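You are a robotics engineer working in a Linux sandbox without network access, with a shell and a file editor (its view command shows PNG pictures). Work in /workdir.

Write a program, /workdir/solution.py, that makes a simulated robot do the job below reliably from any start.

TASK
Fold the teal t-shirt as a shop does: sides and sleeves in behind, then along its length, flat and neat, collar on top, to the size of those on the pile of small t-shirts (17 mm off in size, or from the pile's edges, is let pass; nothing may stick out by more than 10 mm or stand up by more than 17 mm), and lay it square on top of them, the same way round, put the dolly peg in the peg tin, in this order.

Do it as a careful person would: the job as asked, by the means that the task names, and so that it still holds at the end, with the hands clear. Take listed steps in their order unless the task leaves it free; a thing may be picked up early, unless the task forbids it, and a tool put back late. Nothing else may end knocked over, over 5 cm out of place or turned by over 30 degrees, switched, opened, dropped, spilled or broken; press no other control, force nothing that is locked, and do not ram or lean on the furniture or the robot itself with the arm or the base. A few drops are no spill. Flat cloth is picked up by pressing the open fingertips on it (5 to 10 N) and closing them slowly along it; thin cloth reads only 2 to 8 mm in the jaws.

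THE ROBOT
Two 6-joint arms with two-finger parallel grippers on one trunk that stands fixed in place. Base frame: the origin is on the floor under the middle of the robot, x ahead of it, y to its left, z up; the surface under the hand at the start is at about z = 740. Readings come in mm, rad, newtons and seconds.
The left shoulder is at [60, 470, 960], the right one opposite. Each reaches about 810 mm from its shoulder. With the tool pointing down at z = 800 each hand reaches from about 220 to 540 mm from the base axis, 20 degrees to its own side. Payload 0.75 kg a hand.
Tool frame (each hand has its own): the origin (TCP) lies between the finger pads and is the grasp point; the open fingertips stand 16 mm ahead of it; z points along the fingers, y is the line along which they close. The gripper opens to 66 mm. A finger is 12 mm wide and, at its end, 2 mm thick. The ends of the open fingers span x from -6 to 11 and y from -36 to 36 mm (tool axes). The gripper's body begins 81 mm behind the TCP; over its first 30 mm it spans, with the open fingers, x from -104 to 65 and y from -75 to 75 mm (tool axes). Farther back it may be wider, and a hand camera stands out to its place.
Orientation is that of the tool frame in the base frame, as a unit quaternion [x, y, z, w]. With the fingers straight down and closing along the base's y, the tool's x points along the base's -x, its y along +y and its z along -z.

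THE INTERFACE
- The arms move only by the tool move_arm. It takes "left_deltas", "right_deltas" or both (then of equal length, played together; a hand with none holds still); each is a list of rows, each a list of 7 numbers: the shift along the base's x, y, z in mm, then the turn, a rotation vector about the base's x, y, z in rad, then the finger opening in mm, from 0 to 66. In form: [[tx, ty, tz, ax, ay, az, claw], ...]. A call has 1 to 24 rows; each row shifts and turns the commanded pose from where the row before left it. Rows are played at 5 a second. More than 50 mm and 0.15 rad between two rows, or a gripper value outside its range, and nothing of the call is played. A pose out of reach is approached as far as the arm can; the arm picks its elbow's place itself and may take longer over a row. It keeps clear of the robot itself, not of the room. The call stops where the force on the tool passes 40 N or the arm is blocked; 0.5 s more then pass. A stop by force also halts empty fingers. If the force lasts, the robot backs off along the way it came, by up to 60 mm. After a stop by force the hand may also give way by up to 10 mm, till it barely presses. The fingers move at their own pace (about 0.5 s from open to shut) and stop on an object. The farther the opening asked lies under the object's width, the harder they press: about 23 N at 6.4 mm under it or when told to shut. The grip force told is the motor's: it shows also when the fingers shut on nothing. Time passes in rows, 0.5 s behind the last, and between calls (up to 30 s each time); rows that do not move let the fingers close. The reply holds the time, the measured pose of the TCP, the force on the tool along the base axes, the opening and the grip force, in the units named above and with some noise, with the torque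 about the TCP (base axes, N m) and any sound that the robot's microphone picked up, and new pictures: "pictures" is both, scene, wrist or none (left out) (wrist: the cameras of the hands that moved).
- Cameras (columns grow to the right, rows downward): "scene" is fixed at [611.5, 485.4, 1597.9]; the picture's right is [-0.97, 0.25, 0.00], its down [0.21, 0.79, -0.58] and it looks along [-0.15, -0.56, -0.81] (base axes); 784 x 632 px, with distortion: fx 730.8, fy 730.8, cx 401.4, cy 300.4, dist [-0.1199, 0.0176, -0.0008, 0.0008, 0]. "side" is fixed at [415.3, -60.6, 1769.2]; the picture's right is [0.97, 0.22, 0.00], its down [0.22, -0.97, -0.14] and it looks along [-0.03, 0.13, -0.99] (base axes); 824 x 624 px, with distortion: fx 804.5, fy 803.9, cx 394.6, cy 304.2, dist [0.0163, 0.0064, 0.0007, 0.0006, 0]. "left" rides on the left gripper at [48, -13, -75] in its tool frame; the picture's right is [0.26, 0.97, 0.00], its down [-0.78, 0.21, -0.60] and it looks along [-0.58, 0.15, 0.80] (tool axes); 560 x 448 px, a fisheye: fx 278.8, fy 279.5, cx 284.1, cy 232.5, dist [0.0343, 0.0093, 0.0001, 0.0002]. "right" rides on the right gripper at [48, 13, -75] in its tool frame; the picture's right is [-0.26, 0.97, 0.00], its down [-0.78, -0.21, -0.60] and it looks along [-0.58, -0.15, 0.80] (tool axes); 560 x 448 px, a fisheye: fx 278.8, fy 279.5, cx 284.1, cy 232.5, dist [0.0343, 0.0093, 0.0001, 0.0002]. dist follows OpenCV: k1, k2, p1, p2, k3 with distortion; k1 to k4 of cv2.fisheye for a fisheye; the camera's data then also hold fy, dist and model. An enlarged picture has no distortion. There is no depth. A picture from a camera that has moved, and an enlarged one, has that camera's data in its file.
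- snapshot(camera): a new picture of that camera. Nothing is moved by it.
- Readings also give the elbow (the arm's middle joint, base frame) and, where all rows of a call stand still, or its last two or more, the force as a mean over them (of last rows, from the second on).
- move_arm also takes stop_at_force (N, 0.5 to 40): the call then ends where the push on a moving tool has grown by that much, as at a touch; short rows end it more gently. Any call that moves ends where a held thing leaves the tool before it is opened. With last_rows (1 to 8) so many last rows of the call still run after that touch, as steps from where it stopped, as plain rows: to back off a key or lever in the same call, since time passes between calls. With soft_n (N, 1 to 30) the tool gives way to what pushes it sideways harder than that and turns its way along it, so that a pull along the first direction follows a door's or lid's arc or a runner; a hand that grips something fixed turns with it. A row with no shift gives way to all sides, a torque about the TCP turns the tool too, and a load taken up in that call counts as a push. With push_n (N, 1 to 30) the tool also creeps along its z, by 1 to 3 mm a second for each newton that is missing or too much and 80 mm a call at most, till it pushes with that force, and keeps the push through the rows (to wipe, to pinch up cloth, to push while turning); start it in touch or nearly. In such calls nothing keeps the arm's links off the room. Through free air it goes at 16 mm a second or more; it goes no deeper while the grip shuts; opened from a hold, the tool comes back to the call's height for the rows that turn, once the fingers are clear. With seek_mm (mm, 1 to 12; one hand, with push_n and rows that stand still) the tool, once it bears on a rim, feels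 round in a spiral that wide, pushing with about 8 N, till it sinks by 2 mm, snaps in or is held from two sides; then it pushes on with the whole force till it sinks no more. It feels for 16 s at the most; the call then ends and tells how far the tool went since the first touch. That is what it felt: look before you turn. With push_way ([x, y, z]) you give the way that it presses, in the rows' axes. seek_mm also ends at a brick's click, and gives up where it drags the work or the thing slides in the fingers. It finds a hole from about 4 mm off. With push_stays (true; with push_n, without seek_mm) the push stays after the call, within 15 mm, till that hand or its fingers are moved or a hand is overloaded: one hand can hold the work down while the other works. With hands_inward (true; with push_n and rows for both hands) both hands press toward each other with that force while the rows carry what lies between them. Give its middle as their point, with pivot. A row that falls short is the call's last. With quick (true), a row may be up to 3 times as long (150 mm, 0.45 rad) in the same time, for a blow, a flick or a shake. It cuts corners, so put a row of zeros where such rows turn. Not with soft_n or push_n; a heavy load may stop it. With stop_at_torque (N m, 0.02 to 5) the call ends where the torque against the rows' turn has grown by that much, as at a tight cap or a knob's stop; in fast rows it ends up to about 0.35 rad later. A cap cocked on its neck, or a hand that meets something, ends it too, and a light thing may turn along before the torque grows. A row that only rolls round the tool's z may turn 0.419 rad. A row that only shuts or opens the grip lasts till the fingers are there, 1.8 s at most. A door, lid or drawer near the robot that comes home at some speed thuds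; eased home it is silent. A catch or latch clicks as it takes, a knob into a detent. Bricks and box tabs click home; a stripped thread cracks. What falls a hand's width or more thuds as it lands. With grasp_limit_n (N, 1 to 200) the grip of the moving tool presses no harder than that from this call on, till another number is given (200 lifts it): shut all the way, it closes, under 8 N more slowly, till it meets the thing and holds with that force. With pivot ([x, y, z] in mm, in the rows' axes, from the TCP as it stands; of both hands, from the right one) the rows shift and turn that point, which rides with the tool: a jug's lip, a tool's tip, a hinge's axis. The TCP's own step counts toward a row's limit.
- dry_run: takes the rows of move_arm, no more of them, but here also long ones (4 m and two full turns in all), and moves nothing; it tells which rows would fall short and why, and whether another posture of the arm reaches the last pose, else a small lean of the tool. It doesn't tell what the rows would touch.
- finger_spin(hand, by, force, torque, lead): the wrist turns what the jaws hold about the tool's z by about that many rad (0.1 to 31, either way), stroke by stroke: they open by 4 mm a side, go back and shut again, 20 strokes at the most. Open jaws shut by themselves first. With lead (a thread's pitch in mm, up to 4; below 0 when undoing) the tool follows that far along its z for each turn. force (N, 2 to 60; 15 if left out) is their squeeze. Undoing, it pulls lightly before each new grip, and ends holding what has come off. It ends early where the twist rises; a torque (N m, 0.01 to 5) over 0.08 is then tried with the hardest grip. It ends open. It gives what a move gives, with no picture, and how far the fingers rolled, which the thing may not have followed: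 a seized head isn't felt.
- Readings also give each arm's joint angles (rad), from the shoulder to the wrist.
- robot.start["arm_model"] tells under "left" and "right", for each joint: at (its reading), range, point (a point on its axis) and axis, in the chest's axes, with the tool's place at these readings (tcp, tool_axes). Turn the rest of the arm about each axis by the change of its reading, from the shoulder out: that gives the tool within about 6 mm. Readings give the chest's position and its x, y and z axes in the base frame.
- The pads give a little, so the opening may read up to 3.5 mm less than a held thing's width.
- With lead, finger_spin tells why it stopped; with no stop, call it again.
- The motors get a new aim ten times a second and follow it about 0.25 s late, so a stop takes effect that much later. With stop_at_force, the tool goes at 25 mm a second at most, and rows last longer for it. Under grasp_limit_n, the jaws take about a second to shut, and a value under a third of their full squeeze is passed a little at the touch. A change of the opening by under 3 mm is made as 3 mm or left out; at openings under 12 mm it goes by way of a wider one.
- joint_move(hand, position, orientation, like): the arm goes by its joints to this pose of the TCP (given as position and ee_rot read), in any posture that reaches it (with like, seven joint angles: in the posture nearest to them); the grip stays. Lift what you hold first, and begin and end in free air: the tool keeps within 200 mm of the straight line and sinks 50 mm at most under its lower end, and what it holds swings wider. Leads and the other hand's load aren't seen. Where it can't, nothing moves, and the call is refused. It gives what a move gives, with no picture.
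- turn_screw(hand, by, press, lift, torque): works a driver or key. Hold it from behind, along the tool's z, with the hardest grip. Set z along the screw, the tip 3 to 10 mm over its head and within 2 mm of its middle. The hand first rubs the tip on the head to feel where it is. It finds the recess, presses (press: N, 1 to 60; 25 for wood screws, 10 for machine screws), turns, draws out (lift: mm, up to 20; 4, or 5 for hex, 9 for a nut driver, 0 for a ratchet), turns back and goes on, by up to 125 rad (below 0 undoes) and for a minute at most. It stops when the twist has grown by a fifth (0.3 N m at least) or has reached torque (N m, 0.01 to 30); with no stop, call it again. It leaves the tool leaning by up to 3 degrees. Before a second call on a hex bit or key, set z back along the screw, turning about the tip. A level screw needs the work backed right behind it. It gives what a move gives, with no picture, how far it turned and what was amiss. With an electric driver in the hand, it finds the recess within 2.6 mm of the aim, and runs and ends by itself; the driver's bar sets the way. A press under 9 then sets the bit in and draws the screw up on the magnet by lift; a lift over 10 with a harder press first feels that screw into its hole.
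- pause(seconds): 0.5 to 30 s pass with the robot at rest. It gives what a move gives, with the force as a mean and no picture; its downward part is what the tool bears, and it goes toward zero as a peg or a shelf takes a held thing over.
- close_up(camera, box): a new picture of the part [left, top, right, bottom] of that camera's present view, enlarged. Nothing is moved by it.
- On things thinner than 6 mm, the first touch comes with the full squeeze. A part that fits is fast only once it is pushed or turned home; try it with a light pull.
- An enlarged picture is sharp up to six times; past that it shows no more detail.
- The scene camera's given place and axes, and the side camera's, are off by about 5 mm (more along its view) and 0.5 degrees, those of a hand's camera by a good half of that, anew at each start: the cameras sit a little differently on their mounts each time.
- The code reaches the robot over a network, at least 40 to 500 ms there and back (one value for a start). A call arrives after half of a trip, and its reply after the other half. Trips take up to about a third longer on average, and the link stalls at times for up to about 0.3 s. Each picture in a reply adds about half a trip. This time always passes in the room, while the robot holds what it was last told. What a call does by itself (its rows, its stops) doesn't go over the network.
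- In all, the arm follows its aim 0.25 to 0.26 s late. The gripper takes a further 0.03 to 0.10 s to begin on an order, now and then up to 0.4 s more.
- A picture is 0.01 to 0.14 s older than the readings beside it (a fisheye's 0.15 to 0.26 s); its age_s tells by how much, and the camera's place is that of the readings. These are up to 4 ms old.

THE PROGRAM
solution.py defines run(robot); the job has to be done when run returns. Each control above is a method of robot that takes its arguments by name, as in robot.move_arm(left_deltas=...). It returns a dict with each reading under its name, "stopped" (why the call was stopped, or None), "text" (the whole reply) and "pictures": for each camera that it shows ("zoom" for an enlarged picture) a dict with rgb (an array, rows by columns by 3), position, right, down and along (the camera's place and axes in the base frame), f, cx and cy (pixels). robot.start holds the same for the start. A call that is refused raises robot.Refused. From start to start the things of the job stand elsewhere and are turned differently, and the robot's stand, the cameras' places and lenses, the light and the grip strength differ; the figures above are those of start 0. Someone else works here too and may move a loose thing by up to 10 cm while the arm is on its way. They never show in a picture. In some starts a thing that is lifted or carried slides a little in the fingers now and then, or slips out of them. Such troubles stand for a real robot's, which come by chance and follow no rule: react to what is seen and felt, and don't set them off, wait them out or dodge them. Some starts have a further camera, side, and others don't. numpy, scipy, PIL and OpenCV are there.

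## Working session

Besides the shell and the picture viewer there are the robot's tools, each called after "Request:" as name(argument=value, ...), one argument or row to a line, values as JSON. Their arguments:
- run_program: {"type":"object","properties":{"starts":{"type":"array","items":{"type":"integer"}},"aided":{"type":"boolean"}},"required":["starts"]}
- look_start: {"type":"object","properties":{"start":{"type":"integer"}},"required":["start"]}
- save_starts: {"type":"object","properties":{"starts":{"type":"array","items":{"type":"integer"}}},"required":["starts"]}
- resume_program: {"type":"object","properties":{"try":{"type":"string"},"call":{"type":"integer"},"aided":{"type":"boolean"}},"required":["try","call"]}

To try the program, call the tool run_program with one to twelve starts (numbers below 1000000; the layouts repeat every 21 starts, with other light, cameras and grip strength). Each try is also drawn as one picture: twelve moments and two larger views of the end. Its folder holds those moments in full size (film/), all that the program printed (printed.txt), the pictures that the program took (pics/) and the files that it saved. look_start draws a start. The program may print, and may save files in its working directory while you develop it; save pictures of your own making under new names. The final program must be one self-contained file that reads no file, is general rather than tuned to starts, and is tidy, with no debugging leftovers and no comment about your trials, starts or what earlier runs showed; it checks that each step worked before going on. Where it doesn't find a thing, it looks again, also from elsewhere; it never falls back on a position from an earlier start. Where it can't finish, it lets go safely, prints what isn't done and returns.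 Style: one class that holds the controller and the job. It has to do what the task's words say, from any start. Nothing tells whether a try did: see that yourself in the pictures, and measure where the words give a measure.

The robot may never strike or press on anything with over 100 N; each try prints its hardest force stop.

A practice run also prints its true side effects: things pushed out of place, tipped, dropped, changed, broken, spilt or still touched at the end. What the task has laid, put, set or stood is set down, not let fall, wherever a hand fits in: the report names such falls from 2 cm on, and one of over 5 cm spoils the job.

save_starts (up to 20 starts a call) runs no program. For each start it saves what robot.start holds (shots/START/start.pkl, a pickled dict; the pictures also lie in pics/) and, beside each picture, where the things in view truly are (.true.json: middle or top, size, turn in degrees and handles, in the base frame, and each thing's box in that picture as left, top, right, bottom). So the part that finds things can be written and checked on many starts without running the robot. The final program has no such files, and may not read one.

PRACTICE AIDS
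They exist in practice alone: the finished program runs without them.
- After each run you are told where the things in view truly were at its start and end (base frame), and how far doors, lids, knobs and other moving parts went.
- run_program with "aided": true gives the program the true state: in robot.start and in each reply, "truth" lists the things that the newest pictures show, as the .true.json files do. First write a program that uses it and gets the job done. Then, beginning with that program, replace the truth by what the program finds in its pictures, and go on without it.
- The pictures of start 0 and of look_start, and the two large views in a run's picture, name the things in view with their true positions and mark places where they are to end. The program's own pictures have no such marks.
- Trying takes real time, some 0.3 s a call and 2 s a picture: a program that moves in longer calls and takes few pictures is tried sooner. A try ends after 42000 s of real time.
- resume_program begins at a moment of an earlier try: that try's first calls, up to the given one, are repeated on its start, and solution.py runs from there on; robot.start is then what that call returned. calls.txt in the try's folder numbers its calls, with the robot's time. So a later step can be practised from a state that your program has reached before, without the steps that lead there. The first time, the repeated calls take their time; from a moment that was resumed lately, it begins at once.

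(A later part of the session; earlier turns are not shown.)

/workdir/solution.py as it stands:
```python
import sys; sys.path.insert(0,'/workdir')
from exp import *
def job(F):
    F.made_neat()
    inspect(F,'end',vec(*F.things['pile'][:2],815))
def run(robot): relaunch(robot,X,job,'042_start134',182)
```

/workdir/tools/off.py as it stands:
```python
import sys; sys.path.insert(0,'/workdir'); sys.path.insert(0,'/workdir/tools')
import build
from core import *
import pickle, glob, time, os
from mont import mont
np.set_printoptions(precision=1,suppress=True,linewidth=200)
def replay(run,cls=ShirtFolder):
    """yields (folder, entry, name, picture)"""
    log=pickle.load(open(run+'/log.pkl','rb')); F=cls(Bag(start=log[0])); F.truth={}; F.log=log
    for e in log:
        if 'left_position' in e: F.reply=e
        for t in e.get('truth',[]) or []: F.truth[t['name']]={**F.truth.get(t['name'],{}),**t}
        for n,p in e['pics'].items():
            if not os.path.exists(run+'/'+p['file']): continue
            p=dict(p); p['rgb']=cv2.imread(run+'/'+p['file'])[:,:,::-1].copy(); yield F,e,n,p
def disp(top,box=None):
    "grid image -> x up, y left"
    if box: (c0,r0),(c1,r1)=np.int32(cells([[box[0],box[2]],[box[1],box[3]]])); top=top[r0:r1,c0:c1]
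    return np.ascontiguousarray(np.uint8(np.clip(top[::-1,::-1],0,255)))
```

```bash
cd /workdir; cat src/d_things.py; cat exp.py; cat dev.py
```

```text
    # ---- Looking

    @staticmethod
    def own(hand, pose):
        """A pose of the right hand, mirrored for the left."""
        return vec(*pose, 0) * (vec(1, -1, 1, -1, 1, -1, 1) if hand == "left" else 1)

    def route(self, goals, grip, height=TABLE + 130):
        """A plan that takes empty hands over the things to these poses, one after the other if they would meet."""
        plan = {}
        for hand, goal in goals.items():
            up, over = self.arms[hand].pose.copy(), goal.copy()
            up[2], over[2] = max(up[2], height), max(over[2], height)
            plan[hand] = [up, (over, grip), goal]
        for first in (None, *HANDS):
            ways = {h: [self.between(h, plan[h][0], plan[h][1][0], np.clip(2 * t - (h != first), 0, 1) if first else t)
                        for t in np.linspace(0.1, 0.9, 9)] for h in plan}
            if len(plan) < 2 or min(clearance(dict(zip(ways, poses))) for poses in zip(*ways.values())) > 5:
                break
        if first:
            plan = {h: [p[0], p[1], None, p[2]] if h == first else [p[0], None, p[1], p[2]] for h, p in plan.items()}
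        return plan

    def travel(self, goals, grip=None):
        """Take empty hands to these poses, and the other hand out of their way. Returns whether they got there."""
        goals = dict(goals)
        for hand in HANDS:
            if hand not in goals and (self.arms[hand].pose[1] * SIDE[hand] < 400 or self.arms[hand].pose[2] < 1000):
                goals[hand] = self.own(hand, REST)
        for _ in range(2):
            if not goals or self.move(self.route(goals, grip)):
                for hand in goals:
                    self.learn(hand)
                return True
            for hand in goals:
                self.retreat(hand)
        return False

    def retreat(self, hand):
        """After a move that was cut short, bring an empty hand back to its rest by its joints."""
        if self.tip(hand)[2] < TABLE + 120:
            self.move({hand: [self.arms[hand].pose + raised(90)]})
        tcp, axes = tool_frame(self.own(hand, REST))
        with suppress(self.robot.Refused):
            self.reply = self.robot.joint_move(hand=hand, position=tcp.tolist(), like=self.robot.start[hand + "_joint angles"],
                                               orientation=Rotation.from_matrix(axes).as_quat().tolist())
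            self.take_stock(hand, [self.own(hand, REST)])

    def look_from(self, goals):
        self.travel(goals, 66)
        return [self.view(hand) for hand in goals]

    def look_at(self, hand, point, distance, aside=0.0):
        """A view of a point, with the fingers aimed at it from a distance; None if it is too far off."""
        heading = outward(hand, point) + aside
        for tilt in np.arange(0.1, 1.0, 0.05):
            pose = make_pose(point + distance * vec(*(-np.sin(tilt) * way(heading)), np.cos(tilt)), heading, tilt)
            if reachable(hand, pose, 0.6):
                return self.look_from({hand: pose})[0]
        return None

    def survey(self):
        """Look the table over, calibrate, and find the table's edges and the things on it."""
        self.travel({}, 66)
        views = [self.view(name) for name in self.robot.start["pictures"] if name not in HANDS]
        for pose in (WIDE, ACROSS, OVER):
            views += self.look_from({hand: self.own(hand, pose) for hand in HANDS})
        self.calibrate(views)
        for hand, names in (("left", ("tin", "peg")), ("right", ("peg", "tin", "pile"))):
            for name in names:
                if name in self.things:
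                    point = vec(*self.things[name][:2], THINGS[name].z)
                    views += [self.look_at(hand, point, *how) for how in CLOSE_LOOKS[name]]
        views = [view for view in views if view]
        self.calibrate(views)
        cloth = cloth_map(views[:8])
        if cloth is None:
            raise Unfinished("the teal t-shirt is not in sight")
        self.cloth = cloth
        self.room = table_room(views, self.keep_out() < 0)
        for name in THINGS:
            if name not in self.things:
                self.locate(name)

    def nearer_hand(self, point):
        return min(HANDS, key=lambda hand: norm(point[:2] - SHOULDER[hand][:2]))

    def sight(self, name, views):
        """Take a thing's place from the views, if they show it. Returns whether they show all of it."""
        found = [s for view in views if view for s in sightings(view, name) if sample(self.room, s.at[None, :2])[0] > -20]
        if not found:
            return False
        best = max(found, key=lambda s: (s.whole, s.seen[1].mean()))
        at = best.at
        if best.whole:
            at = least_squares(lambda at: sighting_error(best, name, at), at, x_scale=(10, 10, 0.1)).x
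        before = self.things.get(name, at)[2]
        self.things[name] = vec(*at[:2], before + wrap(at[2] - before, np.pi))
        return best.whole

    def locate(self, name, hand=None):
        """Look at a thing from close by; where it is not where it was, search the table for it."""
        distance, searches = CLOSE_LOOKS[name][-1][0], [OVER, WIDE, ACROSS]
        for attempt in range(12):
            before = self.things.get(name)
            if before is not None:
                point = vec(*before[:2], THINGS[name].z)
                eye = hand if hand and attempt < 6 else self.nearer_hand(point)
                view = self.look_at(eye, point, distance + 30 * (attempt // 3), (0, 0.6, -0.6)[attempt % 3])
                if self.sight(name, [view]) and norm(self.things[name][:2] - before[:2]) < 35:
                    return self.things[name]
            if self.things.get(name) is before:
                self.sight(name, self.look_from({h: self.own(h, searches[attempt % 3]) for h in HANDS}))
        raise Unfinished(f"the {name} cannot be found")

    # ---- The tin and the peg

    def keep_out(self, without=None):
        """Distance of each cell from the other things on the table."""
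        taken = self.cloth.mask.copy() if self.cloth else np.zeros(GRID.shape[:2], bool)
        for name, at in self.things.items():
            if name != without:
                taken |= draw(cv2.convexHull(np.float32(place(THINGS[name].skin, at)[:, :2]))[:, 0])
        return -depth_in(taken)

    def free_places(self, name, room, toward, pull):
        """Places (x, y, turn) where the thing stands on the table, best first: with most room, and near a point."""
        spots = GRID[::10, ::10].reshape(-1, 2)
        spots = spots[np.min([norm(spots - SHOULDER[hand][:2]) for hand in HANDS], axis=0) < 800]
        room, skin = np.minimum(room, self.keep_out(name) - 35), THINGS[name].skin[:16, :2]
        places, scores = [], []
        for angle in np.arange(12) * np.pi / 12:
            points = spots[:, None] + place(skin, vec(0, 0, angle))
            stands = sample(self.room, points).min(1) > 10
            places.append(np.c_[spots, np.full(len(spots), angle)][stands])
            scores.append((np.minimum(sample(room, points).min(1), 60) - pull * norm(spots - toward))[stands])
        best = np.vstack(places)[np.argsort(-np.concatenate(scores))[:1500]]
        return [at + vec(0, 0, half) for at in best for half in (0, np.pi)]

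    def carrying(self, name, start, goals, hands=HANDS):
        """How one hand can take the thing at start and set it down level at the first goal that allows it."""
        grasps = []
        for hand in hands:
            for x, y, z, along, penalty in GRASPS[name]:
                for heading, skew, tilt in product(along + vec(0, np.pi), (0, -0.25, 0.25), np.arange(0, 0.85, 0.1)):
                    grasp = Bag(hand=hand, tip=vec(x, y, TABLE + z), heading=heading, tilt=tilt)
                    grasp.take = holding(grasp, start, skew)
                    if grasp.take is not None:
                        grasp.cost = penalty + tilt + 3 * abs(skew) + 0.3 * abs(grasp.take[3] - outward(hand, grasp.take))
                        grasps.append(grasp)
        grasps.sort(key=lambda grasp: grasp.cost)
        for goal in goals:
            for grasp in grasps:
                grasp.put, grasp.goal = holding(grasp, goal), goal
                if grasp.put is not None:
                    return grasp
        return None

    def carry(self, name, grasp, rise=0.0):
        """Take the thing and set it down rise above the table. Returns whether it was held all the way."""
        hand, (low, high) = grasp.hand, GRIPPED[name]
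        take, put = (pose + raised(self.arms[hand].floor - TABLE - 2) for pose in (grasp.take, grasp.put))
        self.travel({hand: take + raised(45)}, 36)
        if not (self.move({hand: [take, (None, 0)]}, step=15) and low < self.gap(hand) < high):
            self.let_go(hand, take[2])
            return False
        self.homes.setdefault(name, self.things[name])
        held = unplace(place(THINGS[name].skin, self.things[name])[:, :2], take[[0, 1, 3]])
        swept = np.vstack([place(held, pose[[0, 1, 3]]) for pose in np.linspace(take, put, 25)[1:]])
        lift = raised(14 if sample(self.keep_out(name), swept).min() > 5 else 70 if rise else 110)
        if not (self.move({hand: [take + lift, put + lift]}, step=35) and self.gap(hand) > low):
            self.things[name] = vec(*self.tip(hand)[:2], self.things[name][2] + self.arms[hand].pose[3] - take[3])
            self.let_go(hand, take[2] + rise)
            return False
        self.things[name] = grasp.goal
        self.let_go(hand, put[2] + rise)
        return True

    def let_go(self, hand, z):
        """Lower what the hand may still hold to the height z, open, and rise."""
        pose = self.arms[hand].pose.copy()
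        if self.gap(hand) > 0.7:
            pose[2] = z
            self.move({hand: [pose]}, step=12)
        self.move({hand: [(None, min(self.gap(hand) + 13, 40)), pose + raised(65)]}, step=25)

    def bring(self, name, goals, rise=0.0):
        """One try at bringing the thing to one of the goals; if no hand can, to where both hands reach it."""
        at = self.locate(name)
        grasp = self.carrying(name, at, goals)
        if grasp is None:
            relays = self.free_places(name, self.room, vec(370, 0), 0.25)[:300]
            grasp, rise = self.carrying(name, at, (relay for relay in relays if self.carrying(name, relay, goals[:20]))), 0.0
        if grasp is None:
            raise Unfinished(f"the {name} is out of reach")
        if grasp.hand != self.nearer_hand(at):
            grasp = self.carrying(name, self.locate(name, grasp.hand), [grasp.goal], [grasp.hand])
        return grasp is not None and self.carry(name, grasp, rise)

    def clear_away(self, name):
        """Set the thing aside if it lies where the shirt is to be folded."""
        away = -depth_in(draw(place(WORK_AREA, self.bench)) | self.way_to_pile())
        goals = self.free_places(name, np.minimum(away, 2 * self.room), vec(560, 400), 0.06)
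        goals = goals[next((i for i, at in enumerate(goals) if self.carrying(name, at, [at])), 0):][:300]
        enough = min(0, sample(away, place(THINGS[name].skin, goals[-1])).min()) - 12
        for _ in range(7):
            if sample(away, place(THINGS[name].skin, self.things[name])).min() > enough:
                return
            self.bring(name, goals)
            self.locate(name)
        raise Unfinished(f"the {name} could not be set aside")

    def way_to_pile(self):
        """The cells over which the heap and the pile travel to the bench."""
        ends = np.vstack([self.cloth.outline, place(FOLDED * 1.3, self.things["pile"]), place(STRIP, self.bench)])
        return draw(cv2.convexHull(np.float32(ends))[:, 0])

    def put_tin_back(self):
        """Bring the tin back to where it stood; a little nearer if that is at the end of the arm's reach."""
        if "tin" not in self.homes:
            return
        home = self.homes["tin"]
        toward = SHOULDER[self.nearer_hand(home)][:2] - home[:2]
        home = home + vec(*(unit(toward) * np.clip(norm(toward) - 675, 0, 20)), 0)
        for _ in range(7):
            at = self.locate("tin")
            if norm(at[:2] - home[:2]) < 20 and abs(wrap(at[2] - home[2])) < 0.3:
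                return
            self.bring("tin", [home + vec(0, 0, skew) for skew in (0, -0.2, 0.2)])
        raise Unfinished("the tin could not be put back")

    def peg_in_tin(self):
        """Whether the peg is seen on the tin's floor."""
        hand = self.nearer_hand(self.things["tin"])
        floor = draw(place(rounded_box(144, 94, 15, (0,)), self.locate("tin", hand)))
        view = self.view(hand)
        return (from_above(view, view.masks.peg & view.free, TABLE + 10)[floor] > 0.5).sum() * CELL ** 2 > 450

    def put_peg_in_tin(self):
        for _ in range(7):
            if self.peg_in_tin():
                return
            tin = self.things["tin"]
            self.bring("peg", [vec(*place(vec(0, aside), tin), tin[2] + skew + half) for aside, skew in BERTHS
                               for half in (0, np.pi)], 5)
        raise Unfinished("the peg is not in the tin")

"""helpers for experiments"""
from dev import *
RUN=int((re.search(r"runs/(\d+)",os.getcwd()) or [0,0])[1])
_lie,_squared=core.lie,core.squared
def lie(c,shape,at):
    f=_lie(c,shape,at); say('FIT',f.at[:2],round(np.degrees(f.at[2]),1),f'{f.overlap:.3f}',f.low,f.high,'size',f.high-f.low,*(('sleeve',sleeve_area(c,f.at)) if shape is SHIRT else ()))
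    if shape is HALF_DONE or shape is STRIP:
        try: say('   SIDES',*[side_edge(c,f.at,s,30,380)(vec(30,380)) for s in((1,-1) if shape is STRIP else (1,))],'in old frame',*[side_edge(c,at,s,30,380)(vec(30,380)) for s in((1,-1) if shape is STRIP else (1,))])
        except Exception: pass
    return f
def squared(c,at,a,b):
    f=_squared(c,at,a,b); say('SQ',f.at[:2],round(np.degrees(f.at[2]),1),f.low,f.high,'size',f.high-f.low,f'width {f.width:.1f}'); return f
core.lie,core.squared=lie,squared
class X(ShirtFolder):
    def look_at_shirt(s,*a):
        c=super().look_at_shirt(*a); shirt(s,traceback.extract_stack()[-2].name); return c
    def look_on_pile(s):
        r=super().look_on_pile(); s.k=getattr(s,'k',0)+1
        say('LYING',*((r.corners.round().astype(int).tolist(),'over',r.over,'size',r.size,f'{r.overlap:.3f}') if r else ()))
        report(s,f'on{s.k}',vec(*s.things['pile'][:2],815),s.top); return r
    def over_pile(s): s.top=super().over_pile(); return s.top
    def touch(s,track,*a):
        if len(track)==4: say('NUDGE',vec(*track[1][:2]),vec(*track[2][:2])-track[1][:2])
        super().touch(track,*a)
    def stack(s,f,pile):
        s.frame=f.at; report(s,'folded',vec(*f.at[:2],755)); s.k=0; s.stacking=0
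        ok=super().stack(f,pile); s.stacking=None; say('STACK',ok,s.arms['right'].pose[3:]); return ok
    stacking=None
    def holds(s,hands):
        if s.stacking is not None:
            s.stacking+=1
            if s.stacking==2: zoom(s,'hang',s.tip('right')-vec(0,0,90),180)
            if s.stacking==4: zoom(s,'swept',vec(*s.things['pile'][:2],865),170)
        return super().holds(hands)
    def made_neat(s):
        ok=super().made_neat(); say('TIDY',ok); return ok
    def look_at_pile(s):
        p=super().look_at_pile(); say('PILE',p[:2],round(np.degrees(wrap(p[2])),1),slabs(s)); return p
    def lay_by(s,pair,away):
        say('LAYBY',[c.point for c in pair],away,[(round(e.doubt,1),round(e.length)) for e in edges(s.cloth)[:3]]); return super().lay_by(pair,away)
def slabs(F): return [(t['centre'][:2],round(wrap(t['yaw']+90,360))) for n in('orange','grey','yellow') for t in [F.spy.truth.get(f'folded {n} t-shirt')] if t]
def relaunch(robot,cls,job,run,n):
    log=pickle.load(open('/workdir/runs/'+run+'/log.pkl','rb')); e=next(x for x in log[::-1] if x['n']<=n)
    spy=Spy(robot); spy.n=n; last=next(x for x in log[::-1] if x['n']<=n and 'left_position' in x)
    first=pickle.load(open(f"/workdir/shots/0/start.pkl",'rb'))
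    cams=[c for c in ('scene','side') if any(c in x['pics'] for x in log)]
    spy.start={**first,**last,'left_joint angles':first['left_joint angles'],'right_joint angles':first['right_joint angles'],'pictures':dict.fromkeys(cams)}
    spy.log=[x for x in log if x['n']<=n]
    F=cls(spy); spy.F=F; F.spy=spy; F.errors=e['errors']; F.arms={h:Bag(**vars(a)) for h,a in e['arms'].items()}
    for a in F.arms.values(): a.pose=np.r_[a.pose,0][:7]
    F.things,F.homes=dict(e.get('things',{})),dict(e.get('homes',{}))
    F.room=pickle.load(open('/workdir/layouts.pkl','rb'))[int(run.split('start')[1])%21].room; F.choose_bench()
    try: job(F)
    except Exception: say(traceback.format_exc()); print(traceback.format_exc()[-300:])
    finally: spy.save()
def zoom(F,tag,point,size=170,cam='scene'):
    if getattr(F,'dry',0): return
    if not hasattr(F,'fixed'): F.fixed={}
    if cam not in F.fixed: F.fixed[cam]=F.view(cam)
    v=F.fixed[cam]; u=project(v,vec(*point)); r=size*v.focal[0]/norm(vec(*point)-v.position)
    box=[max(0,u[0]-r),max(0,u[1]-r),min(v.rgb.shape[1],u[0]+r),min(v.rgb.shape[0],u[1]+r)]
    if box[2]-box[0]<r or box[3]-box[1]<r: return
    p=F.spy.r.close_up(camera=cam,box=[int(b) for b in box])['pictures']['zoom']['rgb']; F.spy.n+=1; cv2.imwrite(f'z{F.spy.n:03d}_{tag}.jpg',p[:,:,::-1])
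def eye(F,tag,hand):
    p=F.spy.r.snapshot(camera=hand)['pictures'][hand]['rgb']; F.spy.n+=1; cv2.imwrite(f'z{F.spy.n:03d}_{tag}.jpg',p[:,:,::-1])
def mid(F,dz=0): return (F.tip('left')+F.tip('right'))/2+vec(0,0,dz)
def inspect(F,tag,point,hand='right',size=150):
    """enlarged views from above and from two sides"""
    if getattr(F,'dry',0): return
    point=vec(*point); o=outward(hand,point)
    for aside,tilt,d in((1.3,1.0,230),(-1.3,1.0,230)):
        for a,t in sorted(product(aside*np.linspace(1,0,6),tilt+np.linspace(-.3,.6,7)),key=lambda c:abs(c[0]-aside)+2*abs(c[1]-tilt)):
            p=make_pose(point+d*vec(*(-np.sin(t)*way(o+a)),np.cos(t)),o+a,t-.25)
            if reachable(hand,p,.5): break
        else: continue
        v=F.look_from({hand:p})[0]; u=project(v,point); r=size*v.focal[0]/norm(point-v.position)
        box=np.clip([u[0]-r,u[1]-r,u[0]+r,u[1]+r],0,[560,448,560,448])
        im=F.spy.r.close_up(camera=hand,box=[int(b) for b in box])['pictures']['zoom']['rgb']; F.spy.n+=1; cv2.imwrite(f'z{F.spy.n:03d}_{tag}.jpg',im[::-1,::-1,::-1])
def camera_pose(hand,at,like):
    p=make_pose((0,0,0),*like); tcp,ax=tool_frame(p); p[:3]=at-(tcp+ax@vec(48,-13*SIDE[hand],-75)); return p
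def above(F,point,hand='right'):
    o=outward(hand,point)
    for back,h,t,r in product((0,40,80,120,160),(380,340,300),(.2,.35,.5),(2.86,)):
        p=camera_pose(hand,point+vec(*(-back*way(o)),h),(o,t,r))
        if reachable(hand,p,.5): return F.look_from({hand:p})[0]
def peek(F,point,like,d,hand='right'):
    ax=tool_frame(make_pose((0,0,0),*like))[1]@vec(-.58,-.15,.8)
    for el in(.95,1.1,.8,1.25,.65):
        p=camera_pose(hand,point+d*vec(*(-np.cos(el)*unit(ax[:2])),np.sin(el)),like)
        if reachable(hand,p,.4): say('PEEK',F.spy.n); return F.look_from({hand:p})[0]
def report(F,tag,point,v=0):
    if v==0: v=above(F,point)
    if getattr(F,'dry',0) or v is None: return
    u=project(v,point); r=160*v.focal[0]/norm(point-v.position); box=np.clip([u[0]-r,u[1]-r,u[0]+r,u[1]+r],0,[560,448,560,448])
    pic=F.spy.close_up(camera='right',box=[int(b) for b in box])['pictures']['zoom']; z=F.view('right',pic)
    t,o=F.spy.truth['teal t-shirt'],F.spy.truth['folded orange t-shirt']; T=vec(*o['centre'][:2],np.radians(o['yaw']+90)) if point[2]>790 else F.frame
    g=np.stack(np.meshgrid(np.arange(150,-150,-.6),np.arange(150,-150,-.6),indexing='ij'),-1)
    im=np.uint8(from_above(z,z.rgb,point[2],place(g,T)))[:,:,::-1].copy(); cv2.rectangle(im,(250-157,250-191),(250+157,250+191),(0,0,255),1)
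    c=unplace(np.array(t['corners'])[:,:2],T); c=c[np.argsort(bearing(c))]; base=802 if point[2]>790 else 740
    for q in c: cv2.circle(im,np.int32(250-q[::-1]/.6).tolist(),4,(0,0,255),-1)
    cv2.imwrite(f'z{F.spy.n:03d}_{tag}.jpg',im)
    say('REPORT',tag,'com',unplace(t['centre'][:2],T).round(),'neck',unplace(t['neck'][:2],T).round(),c.round().astype(int).tolist(),'z',t['centre'][2]-base,t['top_z']-base,'slab',o['centre'][:2],o['yaw'])
    q=np.array(t['own_corners']); say('TIPS',np.c_[unplace(q[:,:2],T),q[:,2]-base].round().astype(int).tolist())
def touch(F,frame,z,path,opening,tilt=.6,hand='right'):
    ps=[next(pose_options(hand,place(vec(x,y,z+h),frame),frame[2],tilt)).pose for x,y,h in path]
    F.travel({hand:ps[0]},opening); F.move({hand:ps[1:]},step=22)
import sys,os,re,time,pickle,traceback; sys.path.insert(0,'/workdir')
from core import *
import core
np.set_printoptions(precision=1,suppress=True,linewidth=200)
def say(*a):
    with open('out.txt','a') as f: print(*a,file=f)
START=int(re.search(r"start(\d+)",os.getcwd()+'start0').group(1))
class Spy:
    def __init__(s,robot):
        s.r=robot; s.start=robot.start; s.Refused=robot.Refused; s.log=[]; s.n=0; s.truth={}; s.F=None; s.note(robot.start,'start',{},0)
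    def note(s,r,name,kw,dt):
        for t in r.get('truth',[]) or []: s.truth[t['name']]={**s.truth.get(t['name'],{}),**t}
        e={k:v for k,v in r.items() if k!='pictures'}; e['call']=(name,kw); e['n']=s.n; e['dt']=dt; e['pics']={}
        if s.F: e['errors']=s.F.errors; e['things']=s.F.things; e['homes']=s.F.homes; e['arms']={h:Bag(**vars(a)) for h,a in s.F.arms.items()}
        for c,p in r.get('pictures',{}).items():
            e['pics'][c]={k:v for k,v in p.items() if k!='rgb'}; e['pics'][c]['file']=f'p{s.n:03d}_{c}.jpg'
            cv2.imwrite(e['pics'][c]['file'],p['rgb'][:,:,::-1],[cv2.IMWRITE_JPEG_QUALITY,97,cv2.IMWRITE_JPEG_SAMPLING_FACTOR,cv2.IMWRITE_JPEG_SAMPLING_FACTOR_444])
        s.log.append(pickle.loads(pickle.dumps(e)))
    def save(s): pickle.dump(s.log,open('log.pkl','wb'))
    def __getattr__(s,name):
        def call(**kw):
            t=time.time(); r=getattr(s.r,name)(**kw); s.n+=1; s.note(r,name,kw,time.time()-t)
            if name=='move_arm':
                F=s.F; F.reply=r; who=[f.name for f in traceback.extract_stack() if 'core' in f.filename or 'solution' in f.filename][-3:-1]
                o=f"#{s.n} {'/'.join(who)} t={r['time_s']} real={time.time()-t:.0f}"
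                for h in HANDS:
                    if h+'_deltas' in kw: o+=f" {h[0]}:{F.tip(h).round()} t{F.arms[h].pose[4]:.1f} e={(F.tip(h)-F.arms[h].pose[:3]).round()} Fz={r[h+'_wrist_force'][2]:.0f} g={r[h+'_finger_gap']}"
                say(o)
                x=[l[:230] for l in r['text'].split('\n') if not l.startswith(('left_','right_','chest','time','left joints','right joints','stops so'))]
                if any(x): say('    !!',x)
            return r
        return call
def launch(robot,cls,job):
    spy=Spy(robot); F=cls(spy); spy.F=F; F.spy=spy
    try: job(F)
    except Exception: say(traceback.format_exc()); print(traceback.format_exc()[-300:])
    finally: spy.save()
def state(F): return {k:v for k,v in vars(F).items() if k not in('robot','spy','reply','cloth')}
def shirt(F,tag):
    t=F.spy.truth.get('teal t-shirt',{})
    say('== ',tag,f"n={F.spy.n} area={F.cloth.area:.0f} hid={F.cloth.hidden:.2f} duck={len(F.cloth.duck)}",t.get('own_corners'),t.get('neck'),t.get('centre'),t.get('top_z'))
    num=0;den=1e-12
    for v in F.cloth.views:
        w=from_above(v,v.free,TABLE+4)*sharpness(v)**2*(6 if v.name=='side' else 1); num=num+w[...,None]*from_above(v,v.rgb/F.white[v.name]*220,TABLE+4); den=den+w
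    c=Bag(**vars(F.cloth)); c.views=None; c.depth=None; c.top=np.uint8(np.clip(num/den[...,None],0,255)); c.tag=tag; c.truth=t; c.n=F.spy.n; c.bench=F.bench
    pickle.dump(c,open(f'm{F.spy.n:03d}.pkl','wb'))
```

```bash
cd /workdir; cat tools/ed.py; ls tools; cat tools/maps.py; for r in runs/042_*; do echo $r; grep -E '^FIT|^SQ|^TIDY|^STACK' $r/out.txt | cut -c1-130 | tail -12; done | head -170
```

```text
def sub(f,a,b):
    s=open(f).read(); assert a in s,(f,a[:80]); open(f,'w').write(s.replace(a,b))
def between(f,a,b,new):
    s=open(f).read(); i=s.index(a); j=s.index(b,i) if b else len(s); open(f,'w').write(s[:i]+new+s[j:])
G='/workdir/src/a_geometry.py'; V='/workdir/src/b_vision.py'; S='/workdir/src/b_wshirt.py'; C='/workdir/src/c_control.py'; D='/workdir/src/d_things.py'; E='/workdir/src/e_cloth.py'; F='/workdir/src/f_fold.py'
bench.py
cal1.py
cal2.py
cal3.py
crop.py
dry.py
dry2.py
dryx.py
ed.py
fake.py
fmask.py
fric.py
fric2.py
fric3.py
half.py
halves.py
heap.py
last.sh
lookopt.py
maps.py
mklayouts.py
mont.py
neck.py
off.py
seq.py
showlay.py
slv.py
spreadmaps.py
t1.py
t10.py
t11.py
t12.py
t13.py
t14.py
t2.log
t2.pkl
t2.py
t3.py
t4.py
t5.py
t6.py
t7.py
t8.py
t9.py
tips.py
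wid.py
xfer.py
zs.py
from off import *
# maps.py out cols width runs...
out,cols,w=sys.argv[1],int(sys.argv[2]),int(sys.argv[3]); ims=[]
lo,hi=(int(os.environ.get(k,d)) for k,d in(('LO',0),('HI',99))) if (os:=__import__('os')) else 0
for r in sys.argv[4:]:
    row=[]
    for f in sorted(glob.glob(r+'/m[0-9]*.pkl'))[lo:hi]:
        c=pickle.load(open(f,'rb')); im=c.top[:,:,::-1].copy()
        if os.environ.get('OUT'): cv2.polylines(im,[np.int32(cells(c.outline))],True,(0,0,255),1)
        y=c.centre[1] if abs(c.centre[1])>120 else 0; y=np.clip(y,-650,300)
        im=disp(im,(210,810,y-300,y+300)); im=cv2.resize(im,(w,w),interpolation=cv2.INTER_CUBIC)
        cv2.putText(im,f"{r.split('start')[-1]}:{c.n} {c.tag} {c.area/1000:.0f}k z{c.truth.get('top_z',740)-740:.0f}",(3,14),0,.45,(0,0,200),1); row.append(im)
    ims+=row+[np.zeros((w,w,3),np.uint8)]*(-len(row)%cols)
cv2.imwrite(out,mont(ims,cols,w))
runs/042_start126
FIT [439.3 116.1] -28.1 0.348 [  50.2 -187.5] [369.8 156. ] size [319.6 343.5] sleeve 0.0
FIT [400.2   2.4] -4.5 0.476 [  43.9 -210.8] [328.3 229.5] size [284.4 440.3] sleeve 4884.0
FIT [292.7 -16. ] 0.9 0.676 [   0.4 -148.2] [419.8 157.3] size [419.4 305.5] sleeve 0.0
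FIT [262.4 -37.4] 12.1 0.668 [  -1.4 -171.2] [417.1 203. ] size [418.5 374.2] sleeve 916.0
FIT [295.1 173.3] -54.3 0.829 [ -12.4 -228.8] [413.5 223.6] size [425.9 452.4] sleeve 5656.0
FIT [364.5  76.6] -29.3 0.805 [   2.3 -221.8] [414.7 208.7] size [412.4 430.5] sleeve 3728.0
FIT [278.7   8.6] 1.5 0.842 [   1.8 -204.6] [400.3 188.5] size [398.5 393. ] sleeve 3148.0
FIT [402.3  89.6] -12.3 0.605 [  26.1 -224.7] [347.  183.7] size [320.9 408.4] sleeve 1528.0
FIT [287.   18.5] -2.0 0.851 [   2.3 -204.3] [401.4 195.4] size [399.2 399.7] sleeve 3504.0
FIT [386.6  21.5] -6.2 0.815 [   4.5 -226.9] [387.  213.1] size [382.6 440.1] sleeve 4160.0
FIT [290.    7.5] 0.8 0.867 [   2.  -207.7] [401.2 200.3] size [399.2 408. ] sleeve 4392.0
FIT [373.6   1.4] -0.9 0.837 [   4.5 -226.2] [385.7 215.4] size [381.2 441.6] sleeve 5088.0
runs/042_start127
FIT [230.6  -4. ] 5.9 0.860 [  4.9 -89.4] [413.1  89.4] size [408.2 178.8]
SQ [230.7  -5.1] 6.1 [  4.8 -89. ] [413.2  90. ] size [408.5 178.9] width 170.1
FIT [512.   25.6] 10.3 0.881 [-111.2  -94.6] [126.9  91.3] size [238.1 185.9]
FIT [485.7 -24.7] -3.1 0.885 [-111.8  -90.5] [139.7  91.9] size [251.5 182.4]
SQ [485.7 -25. ] -2.9 [-111.8  -90. ] [139.5  91.8] size [251.3 181.7] width 175.7
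STACK True [ 1.4 -1.2  1.6  0. ]
FIT [ 369.3 -684.5] 0.8 0.908 [-111.8  -92.5] [111.7  89.9] size [223.5 182.4]
FIT [ 370.9 -676.9] -2.5 0.921 [-111.2  -93.5] [111.8  89. ] size [223.  182.5]
FIT [ 371.8 -686.4] -9.0 0.911 [-115.3  -90.8] [112.9  90.5] size [228.2 181.3]
FIT [ 371.8 -680.3] -5.3 0.913 [-112.3  -92.6] [115.6  92.6] size [227.9 185.1]
FIT [ 373.2 -681.8] -5.4 0.908 [-115.7  -92.7] [116.   91.3] size [231.7 183.9]
TIDY True
runs/042_start130
FIT [547.3   5.4] -1.5 0.925 [-108.3  -97.9] [117.7  92.9] size [225.9 190.8]
FIT [487.6 -20.9] -0.1 0.936 [-107.7  -95.2] [116.2  93.1] size [223.9 188.3]
SQ [487.6 -22.6] 0.4 [-107.8  -93.6] [116.6  94.2] size [224.3 187.8] width 184.3
STACK True [ 1.9 -1.2  1.6  0. ]
FIT [ 461.7 -576.7] 20.0 0.864 [-106.7  -90.3] [102.4  90.5] size [209.2 180.8]
FIT [ 468.4 -575.9] 15.3 0.892 [-108.4  -86.6] [105.3  89.1] size [213.8 175.8]
FIT [ 457.6 -578.2] 21.8 0.907 [-107.4  -89.2] [106.5  87. ] size [213.9 176.2]
FIT [ 466.2 -575.4] 17.0 0.916 [-107.5  -87.1] [107.2  87.3] size [214.7 174.4]
FIT [ 457.3 -579.5] 23.3 0.911 [-107.1  -90. ] [106.7  87.8] size [213.8 177.9]
FIT [ 466.6 -575.5] 16.9 0.918 [-108.   -85.4] [107.5  88.9] size [215.4 174.3]
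FIT [ 458.5 -578.9] 23.7 0.942 [-107.   -90.1] [107.5  87.7] size [214.5 177.8]
TIDY True
runs/042_start131
FIT [542.2  14.2] 2.0 0.831 [-111.9 -110.6] [118.9 110.4] size [230.9 221. ]
FIT [486.1 -26.2] -1.2 0.823 [-114.4 -109.6] [118.8 117. ] size [233.2 226.5]
SQ [486.  -27.9] 4.9 [-116.3 -110.2] [122.5 114.1] size [238.8 224.3] width 207.4
STACK True [ 1.9 -1.2  1.6  0. ]
FIT [ 523.4 -657.2] 21.2 0.894 [-110.9  -89.8] [109.3  88. ] size [220.1 177.7]
FIT [ 527.1 -663.2] 26.2 0.892 [-111.   -91.4] [105.9  88.6] size [216.9 179.9]
FIT [ 522.8 -665.8] 25.6 0.885 [-111.   -90.2] [109.4  88.4] size [220.4 178.7]
FIT [ 527.2 -663. ] 21.2 0.893 [-113.2  -88. ] [109.6  87.6] size [222.8 175.6]
FIT [ 521. -666.] 25.7 0.895 [-112.   -89.7] [110.4  86.9] size [222.4 176.6]
FIT [ 524.5 -662.1] 21.2 0.896 [-112.2  -87.2] [110.9  87.7] size [223.1 174.9]
FIT [ 520.4 -664.2] 24.5 0.891 [-112.6  -91.1] [113.8  87.6] size [226.5 178.7]
TIDY True
runs/042_start133
FIT [568.5  15. ] -3.4 0.889 [-107.3 -108.2] [108.8  94.5] size [216.1 202.7]
FIT [480.  -20.9] -2.0 0.893 [-108.8 -107.9] [110.   96.9] size [218.8 204.8]
SQ [479.8 -24.6] 1.4 [-110.  -100.6] [112.9 101.7] size [222.9 202.3] width 196.7
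STACK True [ 1.9 -1.2  1.6  0. ]
FIT [ 484.2 -638.8] 22.1 0.886 [-108.9  -86.9] [116.6  89.3] size [225.5 176.3]
FIT [ 491.8 -634. ] 17.2 0.897 [-109.7  -84.1] [117.7  90.2] size [227.5 174.3]
FIT [ 493.7 -631.2] 17.2 0.895 [-111.5  -84.8] [117.6  88. ] size [229.  172.7]
FIT [ 496.6 -624.1] 16.2 0.889 [-116.   -85.8] [116.8  86.7] size [232.8 172.5]
FIT [ 501.2 -635.9] 25.9 0.899 [-114.9  -87.2] [115.6  87.7] size [230.5 174.9]
FIT [ 500.2 -633.8] 22.6 0.909 [-115.   -84.9] [111.8  86.7] size [226.8 171.6]
FIT [ 501.3 -631.9] 22.9 0.909 [-115.6  -87.2] [116.7  86.8] size [232.3 174. ]
TIDY True
runs/042_start134
FIT [566.3  20.7] 1.8 0.945 [-110.5  -93.9] [118.6  94.2] size [229.1 188.1]
FIT [484.7 -15.8] 1.4 0.936 [-112.5  -94.2] [116.3  94.7] size [228.7 188.9]
SQ [484.7 -16. ] 1.8 [-112.4  -94. ] [116.6  94.5] size [229.  188.5] width 183.5
STACK True [ 1.5 -1.2  1.6  0. ]
FIT [ 540.3 -681.4] -7.0 0.869 [-105.9  -92.7] [98.4 90.2] size [204.3 182.8]
FIT [ 543.9 -682.3] -4.8 0.886 [-106.8  -90. ] [103.8  88.7] size [210.6 178.7]
FIT [ 546.  -682.3] -6.9 0.899 [-107.6  -88.8] [106.   87.9] size [213.6 176.7]
FIT [ 546.9 -677.5] -5.4 0.923 [-107.5  -90.6] [107.3  90.8] size [214.8 181.4]
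FIT [ 546.4 -682.8] -1.5 0.913 [-110.   -89.5] [108.4  89.8] size [218.4 179.3]
FIT [ 542.2 -682.4] -3.3 0.921 [-109.4  -89.5] [107.5  88.5] size [217.  178.1]
FIT [ 541.1 -681.6] -2.3 0.931 [-110.5  -91.4] [110.9  89.2] size [221.4 180.7]
TIDY True
runs/042_start137
FIT [540.7   3.2] 2.5 0.922 [-109.9  -93.3] [118.6  97.6] size [228.5 190.9]
FIT [490.4 -14.9] 0.0 0.908 [-110.3  -97.1] [117.4  98.9] size [227.7 196. ]
SQ [490.4 -13.9] -0.0 [-110.3  -98.1] [117.4  97.9] size [227.7 196. ] width 191.2
STACK True [ 1.5 -1.2  1.6  0. ]
FIT [ 477.6 -647.6] -0.8 0.910 [-114.3  -92.6] [117.3  89.9] size [231.5 182.5]
FIT [ 485. -648.] -4.8 0.906 [-116.8  -90.5] [117.1  92.3] size [233.9 182.8]
FIT [ 488.2 -662.4] 4.8 0.928 [-109.6  -93. ] [112.3  92.8] size [221.9 185.7]
FIT [ 488.5 -658.6] 2.5 0.914 [-115.   -89.4] [110.7  92.5] size [225.7 181.9]
FIT [ 486.5 -657.1] 3.6 0.908 [-115.5  -88.9] [113.1  90. ] size [228.6 178.9]
FIT [ 492.3 -657.3] 0.6 0.913 [-116.9  -87.6] [111.6  90.9] size [228.5 178.5]
FIT [ 485.4 -656.9] 4.0 0.927 [-112.1  -91.4] [115.1  89.9] size [227.2 181.3]
TIDY True
runs/042_start138
FIT [250.7 -25.1] 7.8 0.877 [ -0.8 -91.6] [423.9  92.3] size [424.7 184. ]
SQ [251.7 -32.3] 9.1 [ -2.1 -93.1] [424.8  91.3] size [426.9 184.4] width 176.2
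FIT [548.8  15.5] 9.2 0.903 [-118.4  -93.7] [118.1 103. ] size [236.5 196.7]
FIT [483.7 -12.3] 2.5 0.890 [-113.2  -93.7] [123.5 103.6] size [236.7 197.4]
SQ [483.6  -9.9] 1.4 [-114.2  -96.9] [124.7 100.7] size [238.9 197.6] width 188.4
STACK True [ 1.8 -1.2  1.6  0. ]
FIT [ 531.1 -572.6] 17.3 0.914 [-110.   -98.7] [103.7  93.8] size [213.8 192.5]
FIT [ 530.4 -567.5] 18.7 0.931 [-113.3  -99.1] [105.3  97. ] size [218.6 196.1]
FIT [ 529.  -568.2] 18.1 0.942 [-113.   -99.8] [106.3  95.4] size [219.3 195.2]
FIT [ 525.4 -568. ] 20.2 0.942 [-112.9 -102. ] [107.6  93.1] size [220.5 195.1]
FIT [ 525.  -568.2] 20.5 0.946 [-111.7 -102.3] [111.6  91.5] size [223.2 193.8]
TIDY True
runs/042_start139
FIT [363.2  77.8] 6.2 0.401 [  81.8 -164.4] [343.  158.8] size [261.2 323.1] sleeve 432.0
FIT [414.4  -3.7] 42.6 0.729 [   2.5 -223.2] [429.2 231.5] size [426.8 454.7] sleeve 3948.0
FIT [298.8 100.8] -2.7 0.774 [   1.8 -210. ] [441.2 204.8] size [439.4 414.8] sleeve 2792.0
FIT [292.8 105.7] 9.0 0.779 [  -0.2 -206.1] [442.6 202.6] size [442.8 408.7] sleeve 3584.0
FIT [279.6  86. ] 0.6 0.735 [   1.1 -224.7] [432.6 188.7] size [431.6 413.4] sleeve 4616.0
FIT [294.7 108.1] 8.4 0.775 [  -2.1 -192.3] [459.3 195.8] size [461.4 388. ] sleeve 3004.0
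FIT [288.7 100.6] 0.0 0.712 [  11.6 -238.7] [437.  185.2] size [425.3 423.9] sleeve 4136.0
FIT [298.1 101.6] 8.9 0.767 [  -5.1 -191.3] [463.5 203.3] size [468.6 394.6] sleeve 2176.0
FIT [294.7  92.9] 10.7 0.735 [  -4.8 -193.9] [467.4 190. ] size [472.2 383.9] sleeve 1936.0
FIT [287.7  95. ] -6.3 0.744 [  10.4 -223.2] [418.7 210.5] size [408.3 433.7] sleeve 4128.0
FIT [339.3  66.1] 4.3 0.681 [  38.2 -225.8] [394.1 240.6] size [356.  466.4] sleeve 8160.0
FIT [301.5  62. ] -0.1 0.724 [  10.3 -165.6] [422.3 196.4] size [412. 362.] sleeve 1004.0
runs/042_start140
SQ [238.8  -3. ] 4.6 [  2.2 -93.4] [424.3  91.3] size [422.1 184.7] width 177.4
FIT [539.3  22.5] 3.8 0.923 [-112.8  -94.7] [115.8  92.4] size [228.6 187.1]
FIT [478.5 -20.7] 2.0 0.912 [-111.7  -91.2] [123.3  92.4] size [235.  183.6]
SQ [478.5 -20.4] 2.4 [-111.5  -91.3] [122.9  92.3] size [234.3 183.5] width 180.3
STACK True [ 1.6 -1.2  1.6  0. ]
FIT [ 437.4 -626.4] 5.5 0.903 [-109.4  -87.3] [107.6  88.9] size [216.9 176.3]
FIT [ 443.  -626.7] 2.2 0.905 [-111.5  -84.4] [108.8  88.5] size [220.3 172.9]
FIT [ 434.4 -625.8] 7.2 0.911 [-110.5  -86.6] [110.8  87.7] size [221.4 174.3]
FIT [ 441.5 -624.5] 3.4 0.913 [-111.7  -86.3] [111.2  87.7] size [222.9 174. ]
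FIT [ 434.8 -625.8] 7.1 0.903 [-112.2  -87.8] [112.2  87.3] size [224.5 175.1]
FIT [ 435.6 -626.5] 7.7 0.924 [-112.2  -88.1] [113.6  87.3] size [225.7 175.5]
TIDY True
runs/042_start141
FIT [546.7  11. ] 5.4 0.892 [-112.3  -97.2] [123.6  96. ] size [235.9 193.2]
FIT [482.4 -20.9] 1.6 0.896 [-112.9  -95.3] [124.7  93.2] size [237.5 188.5]
SQ [482.4 -21. ] 0.8 [-112.6  -94. ] [124.1  92.4] size [236.7 186.4] width 183.0
STACK True [ 1.8 -1.2  1.6  0. ]
FIT [ 444.7 -596.2] 19.9 0.896 [-111.8  -89.5] [122.1  92.5] size [233.9 182. ]
FIT [ 465. -587.] 8.1 0.920 [-114.4  -89.3] [110.2  90.1] size [224.6 179.4]
FIT [ 452.6 -594.1] 18.6 0.873 [-117.7  -91. ] [118.2  89.4] size [235.9 180.4]
FIT [ 460.3 -587.4] 9.0 0.912 [-110.1  -89.8] [116.3  90.5] size [226.3 180.3]
FIT [ 453.5 -591. ] 15.7 0.869 [-117.5  -93.6] [120.1  92.3] size [237.6 185.8]
FIT [ 456.8 -592.7] 19.3 0.885 [-114.2  -95. ] [120.3  91.2] size [234.5 186.2]
FIT [ 457.9 -592. ] 18.0 0.892 [-118.1  -94.3] [118.6  92.1] size [236.7 186.5]
TIDY True
runs/042_start143
SQ [264.   -9.4] 2.3 [ -2.7 -94.2] [428.   93.6] size [430.7 187.8] width 181.5
FIT [564.7   6.5] 2.7 0.926 [-109.1  -95. ] [113.6  92.4] size [222.7 187.4]
FIT [485.7 -21.1] 0.4 0.930 [-109.8  -94.4] [116.3  93.6] size [226.1 188. ]
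SQ [485.8 -22.2] -0.2 [-109.9  -94. ] [115.7  93.9] size [225.6 187.9] width 183.5
STACK True [ 2.  -1.2  1.6  0. ]
FIT [ 605.5 -595.4] 25.8 0.925 [-109.2  -92.5] [110.8  91.5] size [220. 184.]
FIT [ 612.3 -592.1] 19.5 0.942 [-108.8  -89.4] [110.   90.6] size [218.8 180. ]
FIT [ 608.8 -585.3] 23.0 0.935 [-112.3  -91.9] [111.4  94.5] size [223.6 186.5]
FIT [ 611.8 -591.2] 29.4 0.932 [-109.6  -94.7] [108.4  92.1] size [218.  186.8]
FIT [ 609.5 -589.5] 26.3 0.931 [-108.2  -92.4] [112.3  93. ] size [220.5 185.4]
FIT [ 609.9 -589.5] 27.0 0.934 [-107.3  -94.5] [112.5  92.4] size [219.8 186.9]
TIDY True
```

```bash
cd /workdir; cat tools/t2.py; cat tools/dry.py
```

```text
from off import *
out=[]
for f in sorted(glob.glob('runs/*/m[0-9]*.pkl')):
    try: c=pickle.load(open(f,'rb'))
    except Exception: continue
    if c.area<80000 or c.tag=='checked' or 'own_corners' not in c.truth: continue
    c.depth=depth_in(c.mask); t=time.time()
    fits=[lie(c,SHIRT,vec(*(c.centre-222*way(a)),a)) for a in np.arange(12)*np.pi/6]
    out.append(Bag(f=f,area=c.area,fits=fits,edges=edges(c)[:12],truth=c.truth,dt=time.time()-t,tag=c.tag))
pickle.dump(out,open('/workdir/tools/t2.pkl','wb'))
from fake import *
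import solution
L=pickle.load(open('layouts.pkl','rb')); st=pickle.load(open('shots/0/start.pkl','rb'))
def cloth_of(poly):
    m=draw(poly); return Bag(mask=m,area=m.sum()*4,centre=GRID[m].mean(0),outline=outline(m),depth=depth_in(m),duck=np.zeros((0,2)),hidden=0,views=[])
ks=[int(a) for a in sys.argv[1:]] or list(L)
os.makedirs('/tmp/fk',exist_ok=True); os.chdir('/tmp/fk'); open('out.txt','w')
class Y(solution.X):
    dry=1
    def survey(s): s.room=s.L.room; s.things=dict(s.L.things); s.cloth=s.w=s.L.cloth; s.w.depth=depth_in(s.w.mask)
    def locate(s,n,h=None): s.look_at(h or s.nearer_hand(s.things[n]),vec(*s.things[n][:2],TABLE),230); return s.things[n]
    def view(s,n,p=None): return None
    def edge_shift(s,v,b): return vec(0,0)
    def look_at_shirt(s,*a): s.look_from({h:s.own(h,ACROSS) for h in HANDS}); s.cloth=s.w; return s.w
    def look_at_pile(s): return s.locate('pile','right')
    def look_on_pile(s):
        s.over_pile(); s.j=getattr(s,'j',0)+1
        return Bag(corners=-QUARTERS*15*(np.arange(4)==s.j-1)[:,None],over=np.zeros(4),size=PILE_SIZE,overlap=.9)
    def gap(s,h): return 12 if s.name=='peg' and s.arms[h].grip==0 else super().gap(h)
    name=None
    def carry(s,n,g,r=0):
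        s.name=n; ok=super().carry(n,g,r); s.name=None; s.inn=r>0; return ok
    inn=False
    def peg_in_tin(s): return s.inn
    def pull_taut(s): return max(150,norm(s.tip('left')-s.tip('right'))/2+5)
    def rec(s,n,ok,w=None):
        s.line.append(f"{n}{'' if ok else ' FAIL'}@{s.robot.r.t:.0f}")
        if w is not None: s.w=cloth_of(w)
        return ok
    def drag(s,h,b,g): return s.rec('drag',super().drag(h,b,g),s.w.outline+(g-b.point)*.9)
    def lay(s,b,e,f,t):
        s.k+=1; ok=super().lay(b,e,f,t)
        return s.rec('lay',ok,place(SHIRT*vec(1,.97),s.bench+(vec(70,10,.35) if s.k==1 else vec(4,5,.02))))
    def fold_side(s,at,h,*a): return s.rec('side',super().fold_side(at,h,*a),place(HALF_DONE if h=='left' else STRIP,at))
    def fold_hem(s,f): return s.rec('hem',super().fold_hem(f),place(FOLDED*1.03+vec(320,0),f.at))
    def slide(s,at,g): return s.rec('slide',super().slide(at,g),place(FOLDED*1.03,g))
    def stack(s,*a): 
        p=s.way_onto(vec(*place(vec(12,0),a[1]),a[1][2])); ok=super().stack(*a)
        return s.rec(f"stack slant {p.slant:.1f} {np.array(p.sweep+p.back)[:,4]} {s.arms['right'].pose[4]:.2f}",ok,place(FOLDED,a[1]))
for k in ks:
    def job(F):
        F.L=L[k]; F.line=[]; F.k=0; t=time.time(); dev.say('LAYOUT',k)
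        try: solution.job(F)
        finally: print(k,f'{time.time()-t:.0f}s',' '.join(F.line),'end',round(F.robot.r.t),flush=True)
    dev.launch(Fake(st),Y,job)
```

```bash
cd /workdir; for r in runs/042_* runs/041_*; do echo "$r"; grep -E '^FIT|^STACK|^TIDY|^LAYBY' $r/out.txt | awk '/^STACK/{s++} s<1 || /^TIDY/' | python -c "
import sys,re
o=[]
for l in sys.stdin:
    if l.startswith('FIT'):
        n=re.findall(r'-?\d+\.?\d*',l)
        o.append(f\"{n[3][1:]}:{float(n[8]):.0f}x{float(n[9]):.0f}\"+(f's{float(n[10])/1000:.1f}' if len(n)>10 else ''))
    else: o.append(l.split()[0][:1]+('' if l[0]=='L' else l.split()[1][0]))
print('   ',' '.join(o))"; done | cut -c1-420
```

```text
runs/042_start126
    .205:203x224s0.0 L .678:362x388s1.1 L .835:430x370s1.1 .822:412x361s2.0 .822:405x370s2.4 .833:424x376s3.2 .828:403x368s2.5 .837:421x385s3.3 .853:409x376s2.8 .860:416x272 .836:437x231 .504:426x226 .812:234x246 .802:237x242 TF
runs/042_start127
    .231:261x184s0.0 L .303:294x240s0.0 L .383:217x375s1.9 L .706:432x432s5.6 L .804:448x430s4.4 L .760:421x402s0.7 L .782:439x438s3.4 L .873:406x379s2.9 .889:409x383s3.5 .887:408x378s3.6 .904:413x300 .860:408x179 .881:238x186 .885:252x182 TT
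runs/042_start130
    .238:243x206s0.0 L .759:411x377s1.2 L .927:431x412s5.3 .939:435x307 .957:442x192 .925:226x191 .936:224x188 TT
runs/042_start131
    .277:188x259s0.0 L .735:388x397s2.2 L .887:424x416s3.7 .888:420x410s4.9 .897:424x412s5.2 .905:423x310 .911:425x196 .854:234x202 .859:234x200 TF TT
runs/042_start133
    .241:192x263s0.0 L .736:419x355s1.3 L .929:434x407s5.9 .951:437x315 .941:440x196 .889:216x203 .893:219x205 TT
runs/042_start134
    .241:226x229s0.0 L .758:411x351s0.4 L .926:430x407s4.6 .943:436x310 .950:439x188 .945:229x188 .936:229x189 TT
runs/042_start137
    .233:244x209s0.0 L .689:410x359s0.2 L .915:423x402s5.3 .925:423x295 .926:426x181 .922:228x191 .908:228x196 TT
runs/042_start138
    .216:230x200s0.0 L .780:407x388s1.0 L .878:409x400s4.4 .894:423x398s3.9 .927:429x312 .877:425x184 .903:236x197 .890:237x197 TT
runs/042_start139
    .226:260x188s0.0 L .225:228x214s0.0 L .705:391x325s0.3 L .908:424x386s3.1 .902:416x405s4.7 .900:409x324 .821:412x182 .905:238x186 .901:237x184 TF
runs/042_start140
    .247:243x239s0.0 L .259:278x218s0.0 L .770:388x411s2.6 L .926:426x442s6.0 .945:427x333 .939:424x182 .923:229x187 .912:235x184 TT
runs/042_start141
    .235:239x207s0.0 L .748:393x378s1.9 L .932:427x411s5.4 .945:430x321 .950:427x192 .892:236x193 .896:238x188 TT
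runs/042_start143
    .245:231x221s0.0 L .255:272x209s0.0 L .741:388x395s1.6 L .920:429x422s5.2 .936:427x326 .955:431x186 .926:223x187 .930:226x188 TT
runs/041_start105
    .880:208x181 .898:213x178 .926:211x179 .934:213x180 .933:214x180
```

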